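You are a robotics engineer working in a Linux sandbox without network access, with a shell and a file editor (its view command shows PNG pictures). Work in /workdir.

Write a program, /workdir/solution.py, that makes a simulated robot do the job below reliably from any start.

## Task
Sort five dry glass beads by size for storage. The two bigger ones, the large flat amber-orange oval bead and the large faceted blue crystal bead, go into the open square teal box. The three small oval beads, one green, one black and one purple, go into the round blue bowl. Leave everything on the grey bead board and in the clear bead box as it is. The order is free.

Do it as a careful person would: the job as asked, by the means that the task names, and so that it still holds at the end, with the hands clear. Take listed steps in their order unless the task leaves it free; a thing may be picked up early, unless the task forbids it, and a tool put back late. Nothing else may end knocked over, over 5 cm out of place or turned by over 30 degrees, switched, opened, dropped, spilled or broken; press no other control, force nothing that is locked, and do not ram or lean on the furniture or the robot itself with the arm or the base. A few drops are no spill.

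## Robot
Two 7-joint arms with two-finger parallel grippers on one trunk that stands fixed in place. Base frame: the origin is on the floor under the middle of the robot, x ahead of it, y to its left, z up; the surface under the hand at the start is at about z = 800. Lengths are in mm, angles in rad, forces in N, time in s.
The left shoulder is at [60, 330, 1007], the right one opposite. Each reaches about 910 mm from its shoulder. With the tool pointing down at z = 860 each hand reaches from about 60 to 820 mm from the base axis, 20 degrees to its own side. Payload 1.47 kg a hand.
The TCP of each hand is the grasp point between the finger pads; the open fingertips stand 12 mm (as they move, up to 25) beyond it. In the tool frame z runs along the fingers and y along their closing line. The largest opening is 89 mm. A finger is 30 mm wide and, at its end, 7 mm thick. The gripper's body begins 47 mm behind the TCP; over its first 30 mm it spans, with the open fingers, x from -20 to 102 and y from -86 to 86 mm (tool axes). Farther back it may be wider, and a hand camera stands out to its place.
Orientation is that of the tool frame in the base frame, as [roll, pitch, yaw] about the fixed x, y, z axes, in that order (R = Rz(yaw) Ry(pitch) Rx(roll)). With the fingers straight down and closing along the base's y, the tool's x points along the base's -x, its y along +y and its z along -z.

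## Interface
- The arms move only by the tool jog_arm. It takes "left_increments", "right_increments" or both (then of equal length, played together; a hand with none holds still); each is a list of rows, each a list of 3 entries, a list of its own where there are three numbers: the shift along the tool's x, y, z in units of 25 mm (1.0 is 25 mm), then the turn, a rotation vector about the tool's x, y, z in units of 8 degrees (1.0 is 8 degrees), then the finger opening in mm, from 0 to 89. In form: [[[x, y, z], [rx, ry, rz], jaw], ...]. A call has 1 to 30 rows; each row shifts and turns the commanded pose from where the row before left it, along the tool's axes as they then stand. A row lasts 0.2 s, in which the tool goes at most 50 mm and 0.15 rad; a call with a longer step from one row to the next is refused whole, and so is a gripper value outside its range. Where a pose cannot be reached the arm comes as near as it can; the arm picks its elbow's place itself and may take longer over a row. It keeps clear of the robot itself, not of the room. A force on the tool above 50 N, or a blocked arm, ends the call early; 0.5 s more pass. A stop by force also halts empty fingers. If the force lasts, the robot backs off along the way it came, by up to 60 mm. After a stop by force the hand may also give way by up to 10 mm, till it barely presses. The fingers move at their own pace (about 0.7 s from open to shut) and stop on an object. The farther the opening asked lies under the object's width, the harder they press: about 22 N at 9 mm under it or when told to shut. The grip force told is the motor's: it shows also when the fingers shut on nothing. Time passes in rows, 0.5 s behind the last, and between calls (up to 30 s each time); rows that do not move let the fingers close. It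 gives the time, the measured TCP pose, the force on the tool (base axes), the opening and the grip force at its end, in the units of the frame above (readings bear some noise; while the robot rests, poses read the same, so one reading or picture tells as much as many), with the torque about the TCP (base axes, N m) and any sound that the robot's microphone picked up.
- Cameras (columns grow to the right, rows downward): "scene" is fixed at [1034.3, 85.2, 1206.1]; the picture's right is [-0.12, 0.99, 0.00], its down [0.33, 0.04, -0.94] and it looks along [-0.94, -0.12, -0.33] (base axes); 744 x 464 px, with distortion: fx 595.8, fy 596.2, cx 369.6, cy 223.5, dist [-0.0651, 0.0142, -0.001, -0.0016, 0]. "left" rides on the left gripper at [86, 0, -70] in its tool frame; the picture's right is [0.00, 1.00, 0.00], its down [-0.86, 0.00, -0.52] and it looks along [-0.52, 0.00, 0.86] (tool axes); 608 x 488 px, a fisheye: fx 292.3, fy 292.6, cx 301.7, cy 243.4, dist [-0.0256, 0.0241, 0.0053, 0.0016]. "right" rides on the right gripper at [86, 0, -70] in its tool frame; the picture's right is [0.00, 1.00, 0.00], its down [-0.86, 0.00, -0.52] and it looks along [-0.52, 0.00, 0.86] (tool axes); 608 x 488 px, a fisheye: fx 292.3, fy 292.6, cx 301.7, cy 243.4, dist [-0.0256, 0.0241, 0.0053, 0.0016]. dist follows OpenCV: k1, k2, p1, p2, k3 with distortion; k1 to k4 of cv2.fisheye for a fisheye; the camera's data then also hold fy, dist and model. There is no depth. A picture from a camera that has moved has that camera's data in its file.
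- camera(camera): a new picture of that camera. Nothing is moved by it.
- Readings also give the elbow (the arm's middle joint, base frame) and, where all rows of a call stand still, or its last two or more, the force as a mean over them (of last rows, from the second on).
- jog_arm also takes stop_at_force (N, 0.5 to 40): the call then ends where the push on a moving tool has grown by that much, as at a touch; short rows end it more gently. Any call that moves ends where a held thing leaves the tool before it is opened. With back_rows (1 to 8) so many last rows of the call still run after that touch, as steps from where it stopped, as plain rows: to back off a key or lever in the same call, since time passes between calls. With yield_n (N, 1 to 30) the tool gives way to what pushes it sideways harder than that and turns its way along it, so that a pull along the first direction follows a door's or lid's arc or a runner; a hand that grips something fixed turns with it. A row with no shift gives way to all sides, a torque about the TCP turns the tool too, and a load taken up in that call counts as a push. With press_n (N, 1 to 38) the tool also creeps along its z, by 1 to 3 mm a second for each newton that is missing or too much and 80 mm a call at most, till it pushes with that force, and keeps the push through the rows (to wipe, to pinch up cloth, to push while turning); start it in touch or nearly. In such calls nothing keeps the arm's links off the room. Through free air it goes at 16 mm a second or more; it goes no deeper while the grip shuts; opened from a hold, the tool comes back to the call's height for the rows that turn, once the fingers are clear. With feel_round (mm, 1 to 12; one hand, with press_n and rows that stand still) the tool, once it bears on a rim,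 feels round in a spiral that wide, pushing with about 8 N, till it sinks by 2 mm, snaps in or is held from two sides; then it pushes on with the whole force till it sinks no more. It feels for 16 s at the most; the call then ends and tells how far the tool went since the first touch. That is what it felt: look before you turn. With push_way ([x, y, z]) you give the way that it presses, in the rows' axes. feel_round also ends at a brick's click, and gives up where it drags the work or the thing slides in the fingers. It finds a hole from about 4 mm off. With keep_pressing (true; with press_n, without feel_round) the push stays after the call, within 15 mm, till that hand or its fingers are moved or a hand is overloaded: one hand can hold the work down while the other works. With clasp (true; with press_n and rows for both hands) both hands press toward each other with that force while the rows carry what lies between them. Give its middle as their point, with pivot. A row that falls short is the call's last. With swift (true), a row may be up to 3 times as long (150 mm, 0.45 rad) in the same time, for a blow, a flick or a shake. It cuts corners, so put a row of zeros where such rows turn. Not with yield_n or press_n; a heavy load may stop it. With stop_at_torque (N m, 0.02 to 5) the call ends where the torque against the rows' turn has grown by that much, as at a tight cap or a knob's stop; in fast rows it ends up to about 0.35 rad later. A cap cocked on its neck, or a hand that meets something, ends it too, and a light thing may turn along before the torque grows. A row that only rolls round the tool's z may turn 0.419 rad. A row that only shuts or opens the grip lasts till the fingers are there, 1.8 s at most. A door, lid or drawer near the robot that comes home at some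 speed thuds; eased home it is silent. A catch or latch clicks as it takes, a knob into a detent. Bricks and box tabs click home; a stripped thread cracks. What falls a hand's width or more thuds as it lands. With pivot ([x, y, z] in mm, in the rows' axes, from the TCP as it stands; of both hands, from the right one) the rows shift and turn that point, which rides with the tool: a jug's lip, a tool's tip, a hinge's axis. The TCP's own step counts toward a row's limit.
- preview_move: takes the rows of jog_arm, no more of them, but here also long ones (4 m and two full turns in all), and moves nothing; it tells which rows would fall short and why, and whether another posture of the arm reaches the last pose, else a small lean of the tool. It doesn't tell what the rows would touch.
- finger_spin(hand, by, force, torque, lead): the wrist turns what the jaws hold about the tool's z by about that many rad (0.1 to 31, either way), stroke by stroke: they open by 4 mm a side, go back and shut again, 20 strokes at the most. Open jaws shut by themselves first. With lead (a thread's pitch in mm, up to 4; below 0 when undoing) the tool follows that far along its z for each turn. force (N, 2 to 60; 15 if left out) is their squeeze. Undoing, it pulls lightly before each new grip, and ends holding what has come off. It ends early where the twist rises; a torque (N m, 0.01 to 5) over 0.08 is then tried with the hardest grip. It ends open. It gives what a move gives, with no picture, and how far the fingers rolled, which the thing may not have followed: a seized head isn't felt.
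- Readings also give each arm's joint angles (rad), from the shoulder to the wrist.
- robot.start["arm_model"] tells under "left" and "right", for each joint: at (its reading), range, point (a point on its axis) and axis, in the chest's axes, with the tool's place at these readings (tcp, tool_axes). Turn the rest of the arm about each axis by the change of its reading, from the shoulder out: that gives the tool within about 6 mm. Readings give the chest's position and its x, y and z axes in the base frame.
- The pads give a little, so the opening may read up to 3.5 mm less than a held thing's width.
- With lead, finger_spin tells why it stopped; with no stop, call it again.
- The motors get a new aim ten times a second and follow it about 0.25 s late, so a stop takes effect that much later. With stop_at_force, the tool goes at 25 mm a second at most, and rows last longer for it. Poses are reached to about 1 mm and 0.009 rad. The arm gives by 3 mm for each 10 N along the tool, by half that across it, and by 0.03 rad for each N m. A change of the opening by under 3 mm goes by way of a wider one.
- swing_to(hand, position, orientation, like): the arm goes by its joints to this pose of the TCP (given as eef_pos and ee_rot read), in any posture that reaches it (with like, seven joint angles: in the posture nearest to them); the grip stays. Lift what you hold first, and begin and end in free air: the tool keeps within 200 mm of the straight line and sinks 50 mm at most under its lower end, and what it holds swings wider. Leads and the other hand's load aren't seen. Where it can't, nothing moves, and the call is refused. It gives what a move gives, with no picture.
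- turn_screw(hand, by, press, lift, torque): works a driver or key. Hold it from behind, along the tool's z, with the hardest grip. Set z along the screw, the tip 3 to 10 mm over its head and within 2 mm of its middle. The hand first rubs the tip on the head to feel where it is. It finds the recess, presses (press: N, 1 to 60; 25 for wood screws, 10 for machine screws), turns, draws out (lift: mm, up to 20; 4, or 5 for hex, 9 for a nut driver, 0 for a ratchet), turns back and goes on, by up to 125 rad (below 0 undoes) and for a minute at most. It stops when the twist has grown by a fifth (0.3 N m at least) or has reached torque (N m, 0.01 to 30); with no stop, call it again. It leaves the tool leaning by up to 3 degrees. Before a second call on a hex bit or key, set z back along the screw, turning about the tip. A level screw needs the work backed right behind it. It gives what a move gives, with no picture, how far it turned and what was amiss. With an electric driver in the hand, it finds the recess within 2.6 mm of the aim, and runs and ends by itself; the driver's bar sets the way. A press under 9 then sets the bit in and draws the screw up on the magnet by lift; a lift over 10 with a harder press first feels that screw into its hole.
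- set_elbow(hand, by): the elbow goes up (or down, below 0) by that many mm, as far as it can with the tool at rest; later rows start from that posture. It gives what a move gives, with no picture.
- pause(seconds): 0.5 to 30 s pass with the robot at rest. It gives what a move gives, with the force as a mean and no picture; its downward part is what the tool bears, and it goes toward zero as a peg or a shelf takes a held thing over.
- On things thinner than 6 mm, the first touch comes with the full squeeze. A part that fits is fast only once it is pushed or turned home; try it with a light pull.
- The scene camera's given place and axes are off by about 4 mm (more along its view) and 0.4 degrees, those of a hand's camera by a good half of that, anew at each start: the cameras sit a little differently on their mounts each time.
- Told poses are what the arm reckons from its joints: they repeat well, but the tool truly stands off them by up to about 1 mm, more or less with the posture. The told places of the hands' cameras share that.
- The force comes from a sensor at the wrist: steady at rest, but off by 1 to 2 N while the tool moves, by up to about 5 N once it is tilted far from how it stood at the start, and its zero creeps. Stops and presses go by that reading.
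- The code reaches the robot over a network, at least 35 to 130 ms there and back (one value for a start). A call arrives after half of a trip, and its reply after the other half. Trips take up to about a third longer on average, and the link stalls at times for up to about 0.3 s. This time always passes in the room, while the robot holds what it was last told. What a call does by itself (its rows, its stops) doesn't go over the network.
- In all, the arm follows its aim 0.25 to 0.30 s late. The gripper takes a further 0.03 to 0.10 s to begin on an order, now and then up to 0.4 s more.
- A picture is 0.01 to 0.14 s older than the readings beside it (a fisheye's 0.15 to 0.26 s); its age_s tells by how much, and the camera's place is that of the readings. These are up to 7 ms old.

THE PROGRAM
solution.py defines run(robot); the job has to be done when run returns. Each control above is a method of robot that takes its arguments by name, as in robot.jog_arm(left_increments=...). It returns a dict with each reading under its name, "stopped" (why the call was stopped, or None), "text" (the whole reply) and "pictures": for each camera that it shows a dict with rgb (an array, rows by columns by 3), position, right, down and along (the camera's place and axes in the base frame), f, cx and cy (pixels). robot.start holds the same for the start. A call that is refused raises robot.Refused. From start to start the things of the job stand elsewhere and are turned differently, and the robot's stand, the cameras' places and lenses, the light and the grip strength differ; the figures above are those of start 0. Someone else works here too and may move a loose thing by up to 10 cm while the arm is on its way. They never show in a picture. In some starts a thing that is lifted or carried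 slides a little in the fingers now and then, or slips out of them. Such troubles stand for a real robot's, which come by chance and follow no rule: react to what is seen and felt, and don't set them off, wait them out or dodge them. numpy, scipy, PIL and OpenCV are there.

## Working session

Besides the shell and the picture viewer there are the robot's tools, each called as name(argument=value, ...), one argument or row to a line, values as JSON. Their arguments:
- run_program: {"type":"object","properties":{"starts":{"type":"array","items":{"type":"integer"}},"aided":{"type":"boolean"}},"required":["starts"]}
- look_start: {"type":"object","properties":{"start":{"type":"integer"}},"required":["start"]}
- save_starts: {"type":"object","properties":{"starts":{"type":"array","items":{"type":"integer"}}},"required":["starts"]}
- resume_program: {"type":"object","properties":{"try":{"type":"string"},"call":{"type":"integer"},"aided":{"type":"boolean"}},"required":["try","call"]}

Start 0 reads:
t: 0.0
left_eef_pos: [358.7, 156.4, 1134.4]
left_ee_rot: [-3.142, 0.0, 3.141]
left_ft_force: [0.0, 0.0, 0.0]
left_ft_torque: [0.0, 0.0, 0.0]
left_gripper_width: 88.8
left_gripper_force: 0.0
left_joint angles: [1.052, -0.463, -0.38, 1.963, -0.166, 1.611, -2.438]
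left_elbow: [34.0, 415.0, 1291.1]
right_eef_pos: [419.2, -195.8, 1079.8]
right_ee_rot: [-3.142, 0.002, -3.141]
right_ft_force: [0.0, 0.0, 0.0]
right_ft_torque: [0.0, 0.0, 0.0]
right_gripper_width: 88.8
right_gripper_force: 0.0
right_joint angles: [1.415, -0.524, -0.806, 2.026, -0.372, 1.499, -2.433]
right_elbow: [79.8, -448.8, 1279.1]
chest position: [0.2, 0.1, 1007.0]
chest axes: [[1.0, -0.0002, 0.0], [0.0002, 1.0, 0.0], [0.0, 0.0, 1.0]]
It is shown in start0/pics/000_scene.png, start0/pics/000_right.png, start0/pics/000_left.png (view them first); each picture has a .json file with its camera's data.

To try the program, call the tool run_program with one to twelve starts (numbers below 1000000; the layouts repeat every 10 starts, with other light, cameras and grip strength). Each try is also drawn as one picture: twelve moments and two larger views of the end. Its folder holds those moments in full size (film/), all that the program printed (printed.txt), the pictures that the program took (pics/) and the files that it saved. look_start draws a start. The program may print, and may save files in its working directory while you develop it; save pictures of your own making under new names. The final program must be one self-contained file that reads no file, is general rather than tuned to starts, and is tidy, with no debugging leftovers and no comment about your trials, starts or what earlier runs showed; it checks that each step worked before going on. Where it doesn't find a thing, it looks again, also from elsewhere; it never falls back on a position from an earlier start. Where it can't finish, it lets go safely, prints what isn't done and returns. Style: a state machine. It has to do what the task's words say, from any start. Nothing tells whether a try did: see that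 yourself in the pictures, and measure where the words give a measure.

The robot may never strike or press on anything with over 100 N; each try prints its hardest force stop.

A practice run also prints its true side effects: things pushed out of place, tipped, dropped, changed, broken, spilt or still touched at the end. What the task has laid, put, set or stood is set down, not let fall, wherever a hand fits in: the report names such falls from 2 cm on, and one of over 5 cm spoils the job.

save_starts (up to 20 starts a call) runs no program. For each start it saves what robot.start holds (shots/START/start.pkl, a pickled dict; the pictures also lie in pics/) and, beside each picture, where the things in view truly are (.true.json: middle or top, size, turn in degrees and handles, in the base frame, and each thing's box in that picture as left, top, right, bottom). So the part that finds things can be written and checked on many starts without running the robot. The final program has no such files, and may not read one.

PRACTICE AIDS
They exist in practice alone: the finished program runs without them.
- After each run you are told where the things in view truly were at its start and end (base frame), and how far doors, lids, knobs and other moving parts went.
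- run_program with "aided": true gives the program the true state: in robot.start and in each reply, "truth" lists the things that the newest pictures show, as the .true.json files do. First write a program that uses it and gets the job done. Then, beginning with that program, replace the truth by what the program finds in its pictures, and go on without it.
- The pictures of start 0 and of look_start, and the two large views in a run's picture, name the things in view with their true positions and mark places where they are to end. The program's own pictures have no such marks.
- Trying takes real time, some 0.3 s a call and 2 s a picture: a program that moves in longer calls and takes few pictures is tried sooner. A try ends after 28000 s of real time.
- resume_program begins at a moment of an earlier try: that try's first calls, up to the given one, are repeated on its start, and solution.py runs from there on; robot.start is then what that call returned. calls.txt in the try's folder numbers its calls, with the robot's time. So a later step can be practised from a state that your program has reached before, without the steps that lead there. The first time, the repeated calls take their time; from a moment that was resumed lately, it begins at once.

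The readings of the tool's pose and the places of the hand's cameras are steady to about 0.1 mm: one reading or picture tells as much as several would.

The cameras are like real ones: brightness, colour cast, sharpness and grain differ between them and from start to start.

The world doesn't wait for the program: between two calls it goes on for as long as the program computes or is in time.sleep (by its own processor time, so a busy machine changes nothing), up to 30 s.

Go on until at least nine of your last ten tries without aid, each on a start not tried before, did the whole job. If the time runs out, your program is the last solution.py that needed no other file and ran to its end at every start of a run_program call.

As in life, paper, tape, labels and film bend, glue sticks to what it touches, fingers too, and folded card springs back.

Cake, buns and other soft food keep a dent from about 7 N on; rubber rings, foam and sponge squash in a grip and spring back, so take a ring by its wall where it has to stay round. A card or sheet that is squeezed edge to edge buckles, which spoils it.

```bash
cd /workdir; ls -laR . | head -50; cat start0/pics/*.json; nproc; free -g; python3 -c "import sys, numpy, scipy, cv2, PIL; print(sys.version, numpy.__version__, scipy.__version__, cv2.__version__, PIL.__version__)"
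```

```text
.:
total 16
drwxr-xr-x  4 agent agent 4096 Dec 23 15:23 .
drwxr-xr-x 22 root  root  4096 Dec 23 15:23 ..
drwxr-xr-x  2 agent agent 4096 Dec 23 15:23 pics
drwxr-xr-x  3 agent agent 4096 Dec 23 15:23 start0

./pics:
total 8
drwxr-xr-x 2 agent agent 4096 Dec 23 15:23 .
drwxr-xr-x 4 agent agent 4096 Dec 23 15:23 ..

./start0:
total 12
drwxr-xr-x 3 agent agent 4096 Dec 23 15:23 .
drwxr-xr-x 4 agent agent 4096 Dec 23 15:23 ..
drwxr-xr-x 2 agent agent 4096 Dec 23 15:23 pics

./start0/pics:
total 1240
drwxr-xr-x 2 agent agent   4096 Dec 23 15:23 .
drwxr-xr-x 3 agent agent   4096 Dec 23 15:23 ..
-rw-r--r-- 1 agent agent    270 Jan  1  1970 000_left.json
-rw-r--r-- 1 agent agent 430520 Jan  1  1970 000_left.png
-rw-r--r-- 1 agent agent    271 Jan  1  1970 000_right.json
-rw-r--r-- 1 agent agent 400557 Jan  1  1970 000_right.png
-rw-r--r-- 1 agent agent    274 Jan  1  1970 000_scene.json
-rw-r--r-- 1 agent agent 410328 Jan  1  1970 000_scene.png
{"position": [272.1, 156.7, 1204.1], "right": [0.0003, 1.0, -0.0018], "down": [0.8553, 0.0007, 0.5181], "along": [0.5181, -0.0017, -0.8553], "f": 292.3, "cx": 301.7, "cy": 243.4, "fy": 292.6, "dist": [-0.0256, 0.0241, 0.0053, 0.0016], "model": "fisheye", "age_s": 0.226}{"position": [334.2, -194.7, 1150.0], "right": [0.0004, 1.0, -0.0019], "down": [0.8546, 0.0007, 0.5194], "along": [0.5194, -0.0018, -0.8546], "f": 292.3, "cx": 301.7, "cy": 243.4, "fy": 292.6, "dist": [-0.0256, 0.0241, 0.0053, 0.0016], "model": "fisheye", "age_s": 0.195}{"position": [1034.3, 85.2, 1206.1], "right": [-0.1229, 0.9924, 0.0], "down": [0.3317, 0.0411, -0.9425], "along": [-0.9353, -0.1159, -0.3343], "f": 595.8, "cx": 369.6, "cy": 223.5, "fy": 596.2, "dist": [-0.0651, 0.0142, -0.001, -0.0016, 0], "model": "radial", "age_s": 0.02}2
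               total        used        free      shared  buff/cache   available
Mem:               3           0           3           0           0           3
Swap:              0           0           0
3.13.15 (main, Aug  5 2026, 12:25:43) [GCC 15.3.0] 2.3.5 1.16.1 4.12.0 12.3.0
```

View /workdir/start0/pics/000_scene.png

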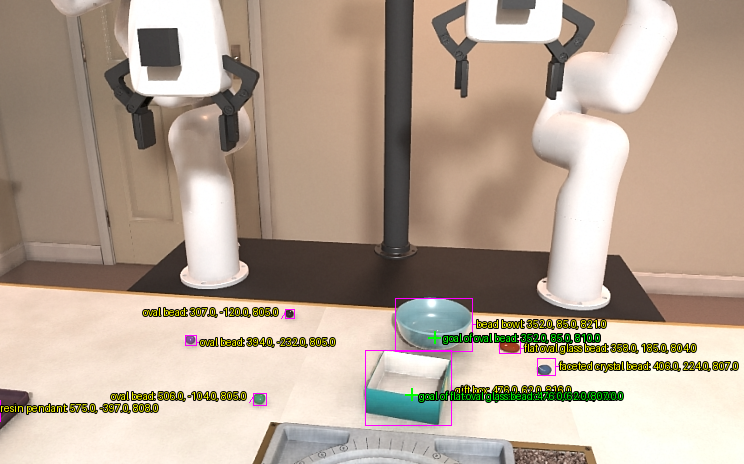

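View /workdir/start0/pics/000_right.png

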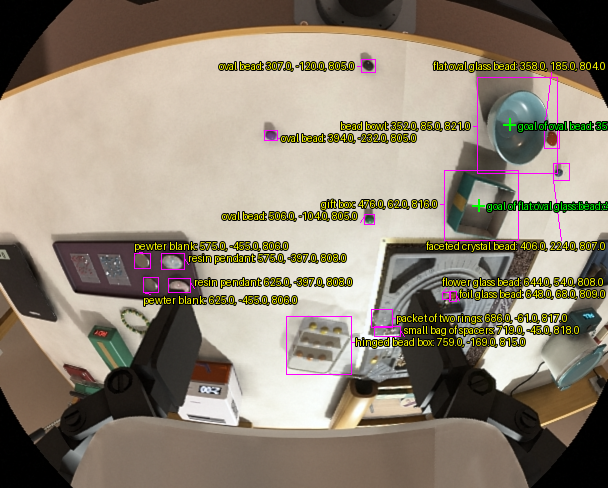

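View /workdir/start0/pics/000_left.png

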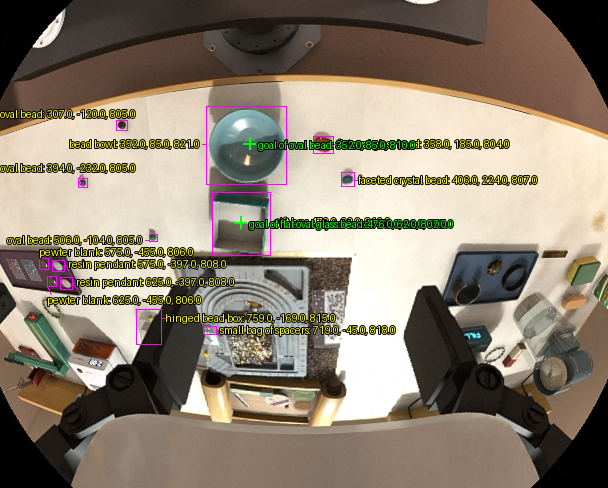

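save_starts(
  starts=[0,1,2,3,4,5,6,7,8,9,10,11,12,13,14,15,16,17,18,19],
)

```text
shots/0: start.pkl, pics/000_scene.true.json, pics/000_right.true.json, pics/000_left.true.json
shots/1: start.pkl, pics/000_scene.true.json, pics/000_right.true.json, pics/000_left.true.json
shots/2: start.pkl, pics/000_scene.true.json, pics/000_right.true.json, pics/000_left.true.json
shots/3: start.pkl, pics/000_scene.true.json, pics/000_right.true.json, pics/000_left.true.json
shots/4: start.pkl, pics/000_scene.true.json, pics/000_right.true.json, pics/000_left.true.json
shots/5: start.pkl, pics/000_scene.true.json, pics/000_right.true.json, pics/000_left.true.json
shots/6: start.pkl, pics/000_scene.true.json, pics/000_right.true.json, pics/000_left.true.json
shots/7: start.pkl, pics/000_scene.true.json, pics/000_right.true.json, pics/000_left.true.json
shots/8: start.pkl, pics/000_scene.true.json, pics/000_right.true.json, pics/000_left.true.json
shots/9: start.pkl, pics/000_scene.true.json, pics/000_right.true.json, pics/000_left.true.json
shots/10: start.pkl, pics/000_scene.true.json, pics/000_right.true.json, pics/000_left.true.json
shots/11: start.pkl, pics/000_scene.true.json, pics/000_right.true.json, pics/000_left.true.json
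shots/12: start.pkl, pics/000_scene.true.json, pics/000_right.true.json, pics/000_left.true.json
shots/13: start.pkl, pics/000_scene.true.json, pics/000_right.true.json, pics/000_left.true.json
shots/14: start.pkl, pics/000_scene.true.json, pics/000_right.true.json, pics/000_left.true.json
shots/15: start.pkl, pics/000_scene.true.json, pics/000_right.true.json, pics/000_left.true.json
shots/16: start.pkl, pics/000_scene.true.json, pics/000_right.true.json, pics/000_left.true.json
shots/17: start.pkl, pics/000_scene.true.json, pics/000_right.true.json, pics/000_left.true.json
shots/18: start.pkl, pics/000_scene.true.json, pics/000_right.true.json, pics/000_left.true.json
shots/19: start.pkl, pics/000_scene.true.json, pics/000_right.true.json, pics/000_left.true.json
```

```bash
cd /workdir; ls -R shots/0; cat shots/0/pics/000_left.true.json; echo; python3 -c "
import pickle
d=pickle.load(open('shots/0/start.pkl','rb'))
for k,v in d.items():
    if k=='pictures':
        for c,p in v.items():
            print(c,{a:(b if a!='rgb' else b.shape) for a,b in p.items()})
    else: print(k,repr(v))
"
```

```text
shots/0:
pics
start.pkl

shots/0/pics:
000_left.json
000_left.png
000_left.true.json
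000_right.json
000_right.png
000_right.true.json
000_scene.json
000_scene.png
000_scene.true.json
{"time_s": 0.0, "things": [{"name": "faceted crystal bead", "centre": [406.0, 224.0, 807.0], "size": [25.0, 22.0, 12.0], "yaw": -72.0, "tilt": 6, "foot_top_z": [799.0, 814.0], "box": [341, 172, 354, 186]}, {"name": "gift box", "centre": [476.0, 62.0, 816.0], "size": [81.0, 81.0, 32.0], "yaw": 172.0, "tilt": 0, "foot_top_z": [800.0, 832.0], "box": [212, 192, 270, 255]}, {"name": "flat oval glass bead", "centre": [358.0, 185.0, 804.0], "size": [27.0, 21.0, 9.0], "yaw": -109.0, "tilt": 0, "foot_top_z": [800.0, 809.0], "box": [313, 136, 333, 153]}, {"name": "oval bead", "centre": [506.0, -104.0, 805.0], "size": [14.0, 12.0, 10.0], "yaw": 80.0, "tilt": 0, "foot_top_z": [800.0, 810.0], "box": [149, 234, 157, 241]}, {"name": "bead bowl", "centre": [352.0, 85.0, 821.0], "size": [100.0, 98.0, 41.0], "yaw": 114.0, "tilt": 0, "foot_top_z": [800.0, 841.0], "box": [206, 106, 286, 184]}, {"name": "oval bead", "centre": [307.0, -120.0, 805.0], "size": [14.0, 12.0, 10.0], "yaw": -124.0, "tilt": 0, "foot_top_z": [800.0, 810.0], "box": [116, 120, 127, 130]}, {"name": "oval bead", "centre": [394.0, -232.0, 805.0], "size": [14.0, 12.0, 10.0], "yaw": -117.0, "tilt": 0, "foot_top_z": [800.0, 810.0], "box": [78, 178, 87, 187]}, {"name": "resin pendant", "centre": [575.0, -397.0, 808.0], "size": [38.0, 26.0, 8.0], "yaw": -90.0, "tilt": 0, "foot_top_z": [804.0, 812.0], "box": [52, 260, 64, 271]}, {"name": "resin pendant", "centre": [625.0, -397.0, 808.0], "size": [38.0, 26.0, 8.0], "yaw": -90.0, "tilt": 0, "foot_top_z": [804.0, 812.0], "box": [60, 277, 72, 289]}, {"name": "packet of two rings", "centre": [686.0, -61.0, 817.0], "size": [32.0, 30.0, 1.0], "yaw": -138.0, "tilt": 0, "foot_top_z": [816.0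, 817.0]}, {"name": "pewter blank", "centre": [575.0, -455.0, 806.0], "size": [28.0, 27.0, 4.0], "yaw": -90.0, "tilt": 0, "foot_top_z": [804.0, 808.0], "box": [39, 258, 48, 269]}, {"name": "small bag of spacers", "centre": [719.0, -45.0, 818.0], "size": [21.0, 47.0, 4.0], "yaw": 180.0, "tilt": 0, "foot_top_z": [816.0, 820.0], "box": [203, 326, 216, 334]}, {"name": "pewter blank", "centre": [625.0, -455.0, 806.0], "size": [28.0, 27.0, 4.0], "yaw": -90.0, "tilt": 0, "foot_top_z": [804.0, 808.0], "box": [47, 276, 56, 286]}, {"name": "flower glass bead", "centre": [644.0, 54.0, 808.0], "size": [19.0, 12.0, 11.0], "yaw": 18.0, "tilt": 0, "foot_top_z": [803.0, 814.0]}, {"name": "hinged bead box", "centre": [759.0, -169.0, 815.0], "size": [83.0, 126.0, 31.0], "yaw": -106.0, "tilt": 0, "foot_top_z": [800.0, 831.0], "box": [136, 309, 161, 344]}, {"name": "foil glass bead", "centre": [648.0, 68.0, 809.0], "size": [12.0, 15.0, 11.0], "yaw": -98.0, "tilt": 0, "foot_top_z": [803.0, 814.0]}]}
stopped None
text 't: 0.0\nleft_eef_pos: [358.7, 156.4, 1134.4]\nleft_ee_rot: [-3.142, 0.0, 3.141]\nleft_ft_force: [0.0, 0.0, 0.0]\nleft_ft_torque: [0.0, 0.0, 0.0]\nleft_gripper_width: 88.8\nleft_gripper_force: 0.0\nleft_joint angles: [1.052, -0.463, -0.38, 1.963, -0.166, 1.611, -2.438]\nleft_elbow: [34.0, 415.0, 1291.1]\nright_eef_pos: [419.2, -195.8, 1079.8]\nright_ee_rot: [-3.142, 0.002, -3.141]\nright_ft_force: [0.0, 0.0, 0.0]\nright_ft_torque: [0.0, 0.0, 0.0]\nright_gripper_width: 88.8\nright_gripper_force: 0.0\nright_joint angles: [1.415, -0.524, -0.806, 2.026, -0.372, 1.499, -2.433]\nright_elbow: [79.8, -448.8, 1279.1]\nchest position: [0.2, 0.1, 1007.0]\nchest axes: [[1.0, -0.0002, 0.0], [0.0002, 1.0, 0.0], [0.0, 0.0, 1.0]]'
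t 0.0
left_eef_pos [358.7, 156.4, 1134.4]
left_ee_rot [-3.142, 0.0, 3.141]
left_ft_force [0.0, 0.0, 0.0]
left_ft_torque [0.0, 0.0, 0.0]
left_gripper_width 88.8
left_gripper_force 0.0
left_joint angles [1.052, -0.463, -0.38, 1.963, -0.166, 1.611, -2.438]
left_elbow [34.0, 415.0, 1291.1]
right_eef_pos [419.2, -195.8, 1079.8]
right_ee_rot [-3.142, 0.002, -3.141]
right_ft_force [0.0, 0.0, 0.0]
right_ft_torque [0.0, 0.0, 0.0]
right_gripper_width 88.8
right_gripper_force 0.0
right_joint angles [1.415, -0.524, -0.806, 2.026, -0.372, 1.499, -2.433]
right_elbow [79.8, -448.8, 1279.1]
chest position [0.2, 0.1, 1007.0]
chest axes [[1.0, -0.0002, 0.0], [0.0002, 1.0, 0.0], [0.0, 0.0, 1.0]]
scene {'position': array([1034.3,   85.2, 1206.1]), 'right': array([-0.1229,  0.9924,  0.    ]), 'down': array([ 0.3317,  0.0411, -0.9425]), 'along': array([-0.9353, -0.1159, -0.3343]), 'f': 595.8, 'cx': 369.6, 'cy': 223.5, 'fy': 596.2, 'dist': array([-0.0651,  0.0142, -0.001 , -0.0016,  0.    ]), 'model': 'radial', 'age_s': 0.02, 'rgb': (464, 744, 3)}
right {'position': array([ 334.2, -194.7, 1150. ]), 'right': array([ 4.0e-04,  1.0e+00, -1.9e-03]), 'down': array([8.546e-01, 7.000e-04, 5.194e-01]), 'along': array([ 0.5194, -0.0018, -0.8546]), 'f': 292.3, 'cx': 301.7, 'cy': 243.4, 'fy': 292.6, 'dist': array([-0.0256,  0.0241,  0.0053,  0.0016]), 'model': 'fisheye', 'age_s': 0.195, 'rgb': (488, 608, 3)}
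left {'position': array([ 272.1,  156.7, 1204.1]), 'right': array([ 3.0e-04,  1.0e+00, -1.8e-03]), 'down': array([8.553e-01, 7.000e-04, 5.181e-01]), 'along': array([ 0.5181, -0.0017, -0.8553]), 'f': 292.3, 'cx': 301.7, 'cy': 243.4, 'fy': 292.6, 'dist': array([-0.0256,  0.0241,  0.0053,  0.0016]), 'model': 'fisheye', 'age_s': 0.226, 'rgb': (488, 608, 3)}
arm_model {'left': {'at': [1.05296, -0.46269, -0.37961, 1.96384, -0.16581, 1.61059, -2.43857], 'range': [[-3.05433, 3.05433], [-2.02458, 2.05949], [-3.05433, 3.05433], [-0.05236, 3.15905], [-3.05433, 3.05433], [-1.65806, 3.10669], [-3.05433, 3.05433]], 'point': [[60.0, 330.0, 0.0], [60.0, 330.0, 0.0], [-4.7, 443.6, 262.2], [33.8, 415.4, 284.0], [300.7, 205.8, 374.1], [300.7, 205.8, 374.1], [358.7, 156.6, 277.1]], 'axis': [[0.0, 0.0, -1.0], [0.8689, 0.495, 0.0], [0.2209, -0.3879, -0.8948], [0.6429, 0.7479, -0.1654], [-0.7621, 0.6462, -0.0402], [0.6468, 0.7627, -0.0005], [0.0, 0.0006, 1.0]], 'slides': [False, False, False, False, False, False, False], 'tcp': [358.7, 156.5, 127.3], 'tool_axes': [[-1.0, 0.0004, 0.0], [0.0004, 1.0, -0.0006], [0.0, -0.0006, -1.0]]}, 'right': {'at': [1.41564, -0.52308, -0.80652, 2.02668, -0.37106, 1.49924, -2.43316], 'range': [[-3.05433, 3.05433], [-2.02458, 2.05949], [-3.05433, 3.05433], [-0.05236, 3.15905], [-3.05433, 3.05433], [-1.65806, 3.10669], [-3.05433, 3.05433]], 'point': [[60.0, -330.0, 0.0], [60.0, -330.0, 0.0], [37.4, -474.6, 253.8], [79.7, -449.4, 272.0], [361.3, -245.1, 319.7], [361.3, -245.1, 319.7], [419.1, -195.7, 222.8]], 'axis': [[0.0, 0.0, 1.0], [-0.988, 0.1546, 0.0], [-0.0772, -0.4936, 0.8663], [-0.5871, 0.7248, 0.3606], [0.7575, 0.649, -0.071], [-0.6507, 0.7594, -0.0012], [0.0011, -0.0006, -1.0]], 'slides': [False, False, False, False, False, False, False], 'tcp': [419.2, -195.8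, 73.0], 'tool_axes': [[-1.0, -0.0001, -0.0011], [-0.0001, 1.0, -0.0006], [0.0011, -0.0006, -1.0]]}}
```

```bash
cd /workdir; cat > show_truth.py <<'EOF'
import json,pickle,sys
import numpy as np
def truth(s):
    out={}
    for c in ['scene','left','right']:
        for t in json.load(open(f'shots/{s}/pics/000_{c}.true.json'))['things']:
            out[(t['name'],tuple(t['centre']))]=t
    return list(out.values())
if __name__=='__main__':
  for s in map(int,sys.argv[1:]):
    d=pickle.load(open(f'shots/{s}/start.pkl','rb'))
    print('== start',s,d['left_eef_pos'],d['left_ee_rot'],d['right_eef_pos'],d['right_ee_rot'],d['chest position'],d['pictures']['scene']['position'])
    for t in sorted(truth(s),key=lambda t:t['name']):
        if t['name'] in('faceted crystal bead','gift box','flat oval glass bead','oval bead','bead bowl','hinged bead box','flower glass bead'):
            print('   ',t['name'],t['centre'],t['size'],t['yaw'],t['tilt'],t['foot_top_z'])
EOF
python3 show_truth.py $(seq 0 13)
```

```text
== start 0 [358.7, 156.4, 1134.4] [-3.142, 0.0, 3.141] [419.2, -195.8, 1079.8] [-3.142, 0.002, -3.141] [0.2, 0.1, 1007.0] [1034.3   85.2 1206.1]
    bead bowl [352.0, 85.0, 821.0] [100.0, 98.0, 41.0] 114.0 0 [800.0, 841.0]
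    faceted crystal bead [406.0, 224.0, 807.0] [25.0, 22.0, 12.0] -72.0 6 [799.0, 814.0]
    flat oval glass bead [358.0, 185.0, 804.0] [27.0, 21.0, 9.0] -109.0 0 [800.0, 809.0]
    flower glass bead [644.0, 54.0, 808.0] [19.0, 12.0, 11.0] 18.0 0 [803.0, 814.0]
    gift box [476.0, 62.0, 816.0] [81.0, 81.0, 32.0] 172.0 0 [800.0, 832.0]
    hinged bead box [759.0, -169.0, 815.0] [83.0, 126.0, 31.0] -106.0 0 [800.0, 831.0]
    oval bead [506.0, -104.0, 805.0] [14.0, 12.0, 10.0] 80.0 0 [800.0, 810.0]
    oval bead [307.0, -120.0, 805.0] [14.0, 12.0, 10.0] -124.0 0 [800.0, 810.0]
    oval bead [394.0, -232.0, 805.0] [14.0, 12.0, 10.0] -117.0 0 [800.0, 810.0]
== start 1 [410.0, 213.9, 1056.0] [-3.141, 0.002, 3.141] [432.6, -164.6, 1069.5] [3.141, 0.0, -3.141] [-0.1, 0.1, 1007.0] [ 213.6 -820.1 1150.5]
    bead bowl [359.0, 66.0, 821.0] [100.0, 98.0, 41.0] 179.0 0 [800.0, 841.0]
    faceted crystal bead [491.0, 224.0, 807.0] [25.0, 22.0, 12.0] 36.0 6 [799.0, 814.0]
    flat oval glass bead [421.0, 221.0, 804.0] [27.0, 21.0, 9.0] 99.0 0 [800.0, 809.0]
    flower glass bead [644.0, 104.0, 808.0] [19.0, 12.0, 11.0] 18.0 0 [803.0, 814.0]
    gift box [305.0, 223.0, 816.0] [81.0, 81.0, 32.0] -143.0 0 [800.0, 832.0]
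    oval bead [461.0, -134.0, 805.0] [14.0, 12.0, 10.0] 139.0 0 [800.0, 810.0]
    oval bead [397.0, -122.0, 805.0] [14.0, 12.0, 10.0] -96.0 0 [800.0, 810.0]
    oval bead [447.0, -288.0, 805.0] [14.0, 12.0, 10.0] -27.0 0 [800.0, 810.0]
== start 2 [450.6, 668.0, 1031.8] [3.141, 0.0, -3.142] [403.8, -225.5, 1068.8] [-3.142, 0.0, -3.14] [0.0, -0.1, 1007.2] [ 923.9 -623.8 1220.4]
    bead bowl [445.0, 53.0, 821.0] [100.0, 98.0, 41.0] -110.0 0 [800.0, 841.0]
    faceted crystal bead [617.0, 270.0, 807.0] [25.0, 22.0, 12.0] -171.0 6 [799.0, 814.0]
    flat oval glass bead [425.0, 231.0, 804.0] [27.0, 21.0, 9.0] 86.0 0 [800.0, 809.0]
    gift box [575.0, -6.0, 816.0] [81.0, 81.0, 32.0] 84.0 0 [800.0, 832.0]
    oval bead [614.0, -179.0, 805.0] [14.0, 12.0, 10.0] -103.0 0 [800.0, 810.0]
    oval bead [453.0, -217.0, 805.0] [14.0, 12.0, 10.0] -94.0 0 [800.0, 810.0]
    oval bead [566.0, -284.0, 805.0] [14.0, 12.0, 10.0] 125.0 0 [800.0, 810.0]
== start 3 [352.4, 603.8, 1087.0] [3.142, 0.004, -3.14] [417.6, -200.6, 1085.3] [-3.142, 0.0, 3.14] [0.3, 0.0, 1007.0] [1108.1 -308.5 1350.8]
    bead bowl [535.0, 19.0, 821.0] [100.0, 98.0, 41.0] -11.0 0 [800.0, 841.0]
    faceted crystal bead [571.0, 242.0, 807.0] [25.0, 22.0, 12.0] -25.0 6 [799.0, 814.0]
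    flat oval glass bead [405.0, 262.0, 804.0] [27.0, 21.0, 9.0] 170.0 0 [800.0, 809.0]
    gift box [403.0, 2.0, 816.0] [81.0, 81.0, 32.0] -24.0 0 [800.0, 832.0]
    oval bead [475.0, -106.0, 805.0] [14.0, 12.0, 10.0] -81.0 0 [800.0, 810.0]
    oval bead [418.0, -127.0, 805.0] [14.0, 12.0, 10.0] 34.0 0 [800.0, 810.0]
    oval bead [470.0, -283.0, 805.0] [14.0, 12.0, 10.0] -71.0 0 [800.0, 810.0]
== start 4 [370.5, 127.0, 1148.0] [-3.141, 0.0, 3.14] [366.1, -136.3, 1103.9] [-3.141, -0.002, -3.14] [0.2, -0.1, 1007.0] [1028.4 -487.  1110.5]
    bead bowl [535.0, -9.0, 821.0] [100.0, 98.0, 41.0] 90.0 0 [800.0, 841.0]
    faceted crystal bead [522.0, 281.0, 807.0] [25.0, 22.0, 12.0] 20.0 6 [799.0, 814.0]
    flat oval glass bead [384.0, 183.0, 804.0] [27.0, 21.0, 9.0] -43.0 0 [800.0, 809.0]
    gift box [396.0, 70.0, 816.0] [81.0, 81.0, 32.0] 61.0 0 [800.0, 832.0]
    oval bead [538.0, -175.0, 805.0] [14.0, 12.0, 10.0] -100.0 0 [800.0, 810.0]
    oval bead [507.0, -216.0, 805.0] [14.0, 12.0, 10.0] 158.0 0 [800.0, 810.0]
    oval bead [570.0, -254.0, 805.0] [14.0, 12.0, 10.0] -168.0 0 [800.0, 810.0]
== start 5 [352.9, 603.2, 1111.4] [-3.142, 0.0, 3.141] [431.7, -168.2, 1058.0] [3.141, 0.002, -3.142] [-0.2, -0.0, 1007.3] [1558.6 -385.1 1418. ]
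    bead bowl [584.0, -46.0, 821.0] [100.0, 98.0, 41.0] 12.0 0 [800.0, 841.0]
    faceted crystal bead [630.0, 275.0, 807.0] [25.0, 22.0, 12.0] 41.0 6 [799.0, 814.0]
    flat oval glass bead [564.0, 290.0, 804.0] [27.0, 21.0, 9.0] -71.0 0 [800.0, 809.0]
    gift box [426.0, 92.0, 816.0] [81.0, 81.0, 32.0] 39.0 0 [800.0, 832.0]
    oval bead [580.0, -150.0, 805.0] [14.0, 12.0, 10.0] -90.0 0 [800.0, 810.0]
    oval bead [506.0, -166.0, 805.0] [14.0, 12.0, 10.0] 78.0 0 [800.0, 810.0]
    oval bead [627.0, -297.0, 805.0] [14.0, 12.0, 10.0] 36.0 0 [800.0, 810.0]
== start 6 [374.1, 114.4, 1158.8] [-3.14, 0.0, -3.142] [346.7, -182.8, 1116.1] [3.14, 0.0, 3.14] [-0.0, 0.1, 1007.1] [1075.8 -109.4 1270.6]
    bead bowl [417.0, 84.0, 821.0] [100.0, 98.0, 41.0] 39.0 0 [800.0, 841.0]
    faceted crystal bead [470.0, 201.0, 807.0] [25.0, 22.0, 12.0] -118.0 6 [799.0, 814.0]
    flat oval glass bead [296.0, 152.0, 804.0] [27.0, 21.0, 9.0] 69.0 0 [800.0, 809.0]
    gift box [310.0, -45.0, 816.0] [81.0, 81.0, 32.0] 170.0 0 [800.0, 832.0]
    oval bead [444.0, -193.0, 805.0] [14.0, 12.0, 10.0] -122.0 0 [800.0, 810.0]
    oval bead [374.0, -215.0, 805.0] [14.0, 12.0, 10.0] 12.0 0 [800.0, 810.0]
    oval bead [462.0, -368.0, 805.0] [14.0, 12.0, 10.0] 92.0 0 [800.0, 810.0]
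== start 7 [361.7, 151.1, 1148.9] [-3.14, 0.0, -3.14] [368.7, -132.2, 1083.2] [3.141, 0.0, 3.14] [0.3, -0.1, 1006.8] [1174.9   44.9 1133. ]
    bead bowl [367.0, -39.0, 821.0] [100.0, 98.0, 41.0] -128.0 0 [800.0, 841.0]
    faceted crystal bead [505.0, 297.0, 807.0] [25.0, 22.0, 12.0] -76.0 6 [799.0, 814.0]
    flat oval glass bead [424.0, 330.0, 804.0] [27.0, 21.0, 9.0] 35.0 0 [800.0, 809.0]
    gift box [509.0, 14.0, 816.0] [81.0, 81.0, 32.0] 152.0 0 [800.0, 832.0]
    oval bead [555.0, -141.0, 805.0] [14.0, 12.0, 10.0] 103.0 0 [800.0, 810.0]
    oval bead [383.0, -170.0, 805.0] [14.0, 12.0, 10.0] -64.0 0 [800.0, 810.0]
    oval bead [529.0, -239.0, 805.0] [14.0, 12.0, 10.0] -70.0 0 [800.0, 810.0]
== start 8 [411.3, 212.4, 1082.6] [3.141, 0.0, -3.14] [443.1, -132.5, 1052.5] [3.142, 0.0, -3.14] [0.1, 0.0, 1007.0] [  49.  -701.2 1182.2]
    bead bowl [341.0, 79.0, 821.0] [100.0, 98.0, 41.0] -116.0 0 [800.0, 841.0]
    faceted crystal bead [464.0, 242.0, 807.0] [25.0, 22.0, 12.0] 9.0 6 [799.0, 814.0]
    flat oval glass bead [423.0, 320.0, 804.0] [27.0, 21.0, 9.0] 8.0 0 [800.0, 809.0]
    flower glass bead [644.0, 104.0, 808.0] [19.0, 12.0, 11.0] 18.0 0 [803.0, 814.0]
    gift box [478.0, 71.0, 816.0] [81.0, 81.0, 32.0] -47.0 0 [800.0, 832.0]
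    oval bead [526.0, -88.0, 805.0] [14.0, 12.0, 10.0] -158.0 0 [800.0, 810.0]
    oval bead [424.0, -59.0, 805.0] [14.0, 12.0, 10.0] 89.0 0 [800.0, 810.0]
    oval bead [466.0, -223.0, 805.0] [14.0, 12.0, 10.0] -159.0 0 [800.0, 810.0]
== start 9 [366.0, 138.5, 1142.8] [3.14, 0.0, 3.14] [415.3, -203.8, 1064.1] [-3.141, 0.0, -3.141] [0.0, -0.0, 1007.1] [1157.6 -290.6 1170. ]
    bead bowl [504.0, -9.0, 821.0] [100.0, 98.0, 41.0] 172.0 0 [800.0, 841.0]
    faceted crystal bead [612.0, 274.0, 807.0] [25.0, 22.0, 12.0] -179.0 6 [799.0, 814.0]
    flat oval glass bead [512.0, 227.0, 804.0] [27.0, 21.0, 9.0] 48.0 0 [800.0, 809.0]
    gift box [480.0, 124.0, 816.0] [81.0, 81.0, 32.0] -164.0 0 [800.0, 832.0]
    oval bead [571.0, -104.0, 805.0] [14.0, 12.0, 10.0] 90.0 0 [800.0, 810.0]
    oval bead [393.0, -144.0, 805.0] [14.0, 12.0, 10.0] -16.0 0 [800.0, 810.0]
    oval bead [534.0, -244.0, 805.0] [14.0, 12.0, 10.0] 137.0 0 [800.0, 810.0]
== start 10 [363.5, 145.1, 1129.9] [-3.14, 0.0, 3.14] [440.3, -144.0, 1055.0] [3.141, 0.0, 3.14] [-0.0, -0.2, 1006.8] [ 919.3  383.5 1238.8]
    bead bowl [352.0, 85.0, 821.0] [100.0, 98.0, 41.0] 114.0 0 [800.0, 841.0]
    faceted crystal bead [406.0, 224.0, 807.0] [25.0, 22.0, 12.0] -72.0 6 [799.0, 814.0]
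    flat oval glass bead [358.0, 185.0, 804.0] [27.0, 21.0, 9.0] -109.0 0 [800.0, 809.0]
    gift box [476.0, 62.0, 816.0] [81.0, 81.0, 32.0] 172.0 0 [800.0, 832.0]
    hinged bead box [759.0, -169.0, 815.0] [83.0, 126.0, 31.0] -106.0 0 [800.0, 831.0]
    oval bead [506.0, -104.0, 805.0] [14.0, 12.0, 10.0] 80.0 0 [800.0, 810.0]
    oval bead [307.0, -120.0, 805.0] [14.0, 12.0, 10.0] -124.0 0 [800.0, 810.0]
    oval bead [394.0, -232.0, 805.0] [14.0, 12.0, 10.0] -117.0 0 [800.0, 810.0]
== start 11 [345.0, 185.6, 1109.5] [-3.141, 0.0, 3.141] [372.1, -122.0, 1099.2] [-3.142, 0.0, -3.141] [-0.2, -0.1, 1007.0] [1010.6  226.  1297. ]
    bead bowl [359.0, 66.0, 821.0] [100.0, 98.0, 41.0] 179.0 0 [800.0, 841.0]
    faceted crystal bead [491.0, 224.0, 807.0] [25.0, 22.0, 12.0] 36.0 6 [799.0, 814.0]
    flat oval glass bead [421.0, 221.0, 804.0] [27.0, 21.0, 9.0] 99.0 0 [800.0, 809.0]
    flower glass bead [644.0, 104.0, 808.0] [19.0, 12.0, 11.0] 18.0 0 [803.0, 814.0]
    gift box [305.0, 223.0, 816.0] [81.0, 81.0, 32.0] -143.0 0 [800.0, 832.0]
    oval bead [461.0, -134.0, 805.0] [14.0, 12.0, 10.0] 139.0 0 [800.0, 810.0]
    oval bead [397.0, -122.0, 805.0] [14.0, 12.0, 10.0] -96.0 0 [800.0, 810.0]
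    oval bead [447.0, -288.0, 805.0] [14.0, 12.0, 10.0] -27.0 0 [800.0, 810.0]
== start 12 [353.6, 168.6, 1114.3] [3.141, 0.0, 3.14] [437.3, -234.2, 1065.6] [-3.141, 0.001, 3.14] [0.0, -0.0, 1007.0] [1063.5 -447.3 1270.3]
    bead bowl [445.0, 53.0, 821.0] [100.0, 98.0, 41.0] -110.0 0 [800.0, 841.0]
    faceted crystal bead [617.0, 270.0, 807.0] [25.0, 22.0, 12.0] -171.0 6 [799.0, 814.0]
    flat oval glass bead [425.0, 231.0, 804.0] [27.0, 21.0, 9.0] 86.0 0 [800.0, 809.0]
    gift box [575.0, -6.0, 816.0] [81.0, 81.0, 32.0] 84.0 0 [800.0, 832.0]
    oval bead [614.0, -179.0, 805.0] [14.0, 12.0, 10.0] -103.0 0 [800.0, 810.0]
    oval bead [453.0, -217.0, 805.0] [14.0, 12.0, 10.0] -94.0 0 [800.0, 810.0]
    oval bead [566.0, -284.0, 805.0] [14.0, 12.0, 10.0] 125.0 0 [800.0, 810.0]
== start 13 [369.1, 130.1, 1133.6] [-3.142, 0.0, -3.141] [355.3, -163.5, 1107.0] [3.14, 0.0, 3.14] [-0.1, 0.0, 1007.0] [ 553.6 -762.1 1240.8]
    bead bowl [535.0, 19.0, 821.0] [100.0, 98.0, 41.0] -11.0 0 [800.0, 841.0]
    faceted crystal bead [571.0, 242.0, 807.0] [25.0, 22.0, 12.0] -25.0 6 [799.0, 814.0]
    flat oval glass bead [405.0, 262.0, 804.0] [27.0, 21.0, 9.0] 170.0 0 [800.0, 809.0]
    gift box [403.0, 2.0, 816.0] [81.0, 81.0, 32.0] -24.0 0 [800.0, 832.0]
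    oval bead [475.0, -106.0, 805.0] [14.0, 12.0, 10.0] -81.0 0 [800.0, 810.0]
    oval bead [418.0, -127.0, 805.0] [14.0, 12.0, 10.0] 34.0 0 [800.0, 810.0]
    oval bead [470.0, -283.0, 805.0] [14.0, 12.0, 10.0] -71.0 0 [800.0, 810.0]
```

```bash
cd /workdir; mkdir -p view; python3 -c "
import pickle,cv2,numpy as np
for name,ss in (('a',range(0,4)),('b',range(4,8)),('c',range(8,12))):
    rows=[]
    for s in ss:
        d=pickle.load(open(f'shots/{s}/start.pkl','rb'))
        ims=[]
        for c in ['scene','right','left']:
            im=d['pictures'][c]['rgb']
            im=cv2.resize(im,(int(im.shape[1]*488/im.shape[0]),488))
            ims.append(im)
        r=np.hstack(ims); r=cv2.resize(r,(2000,488)); rows.append(r)
    cv2.imwrite(f'view/{name}.png',np.vstack(rows)[...,::-1])
"
```

```text
(no output)
```

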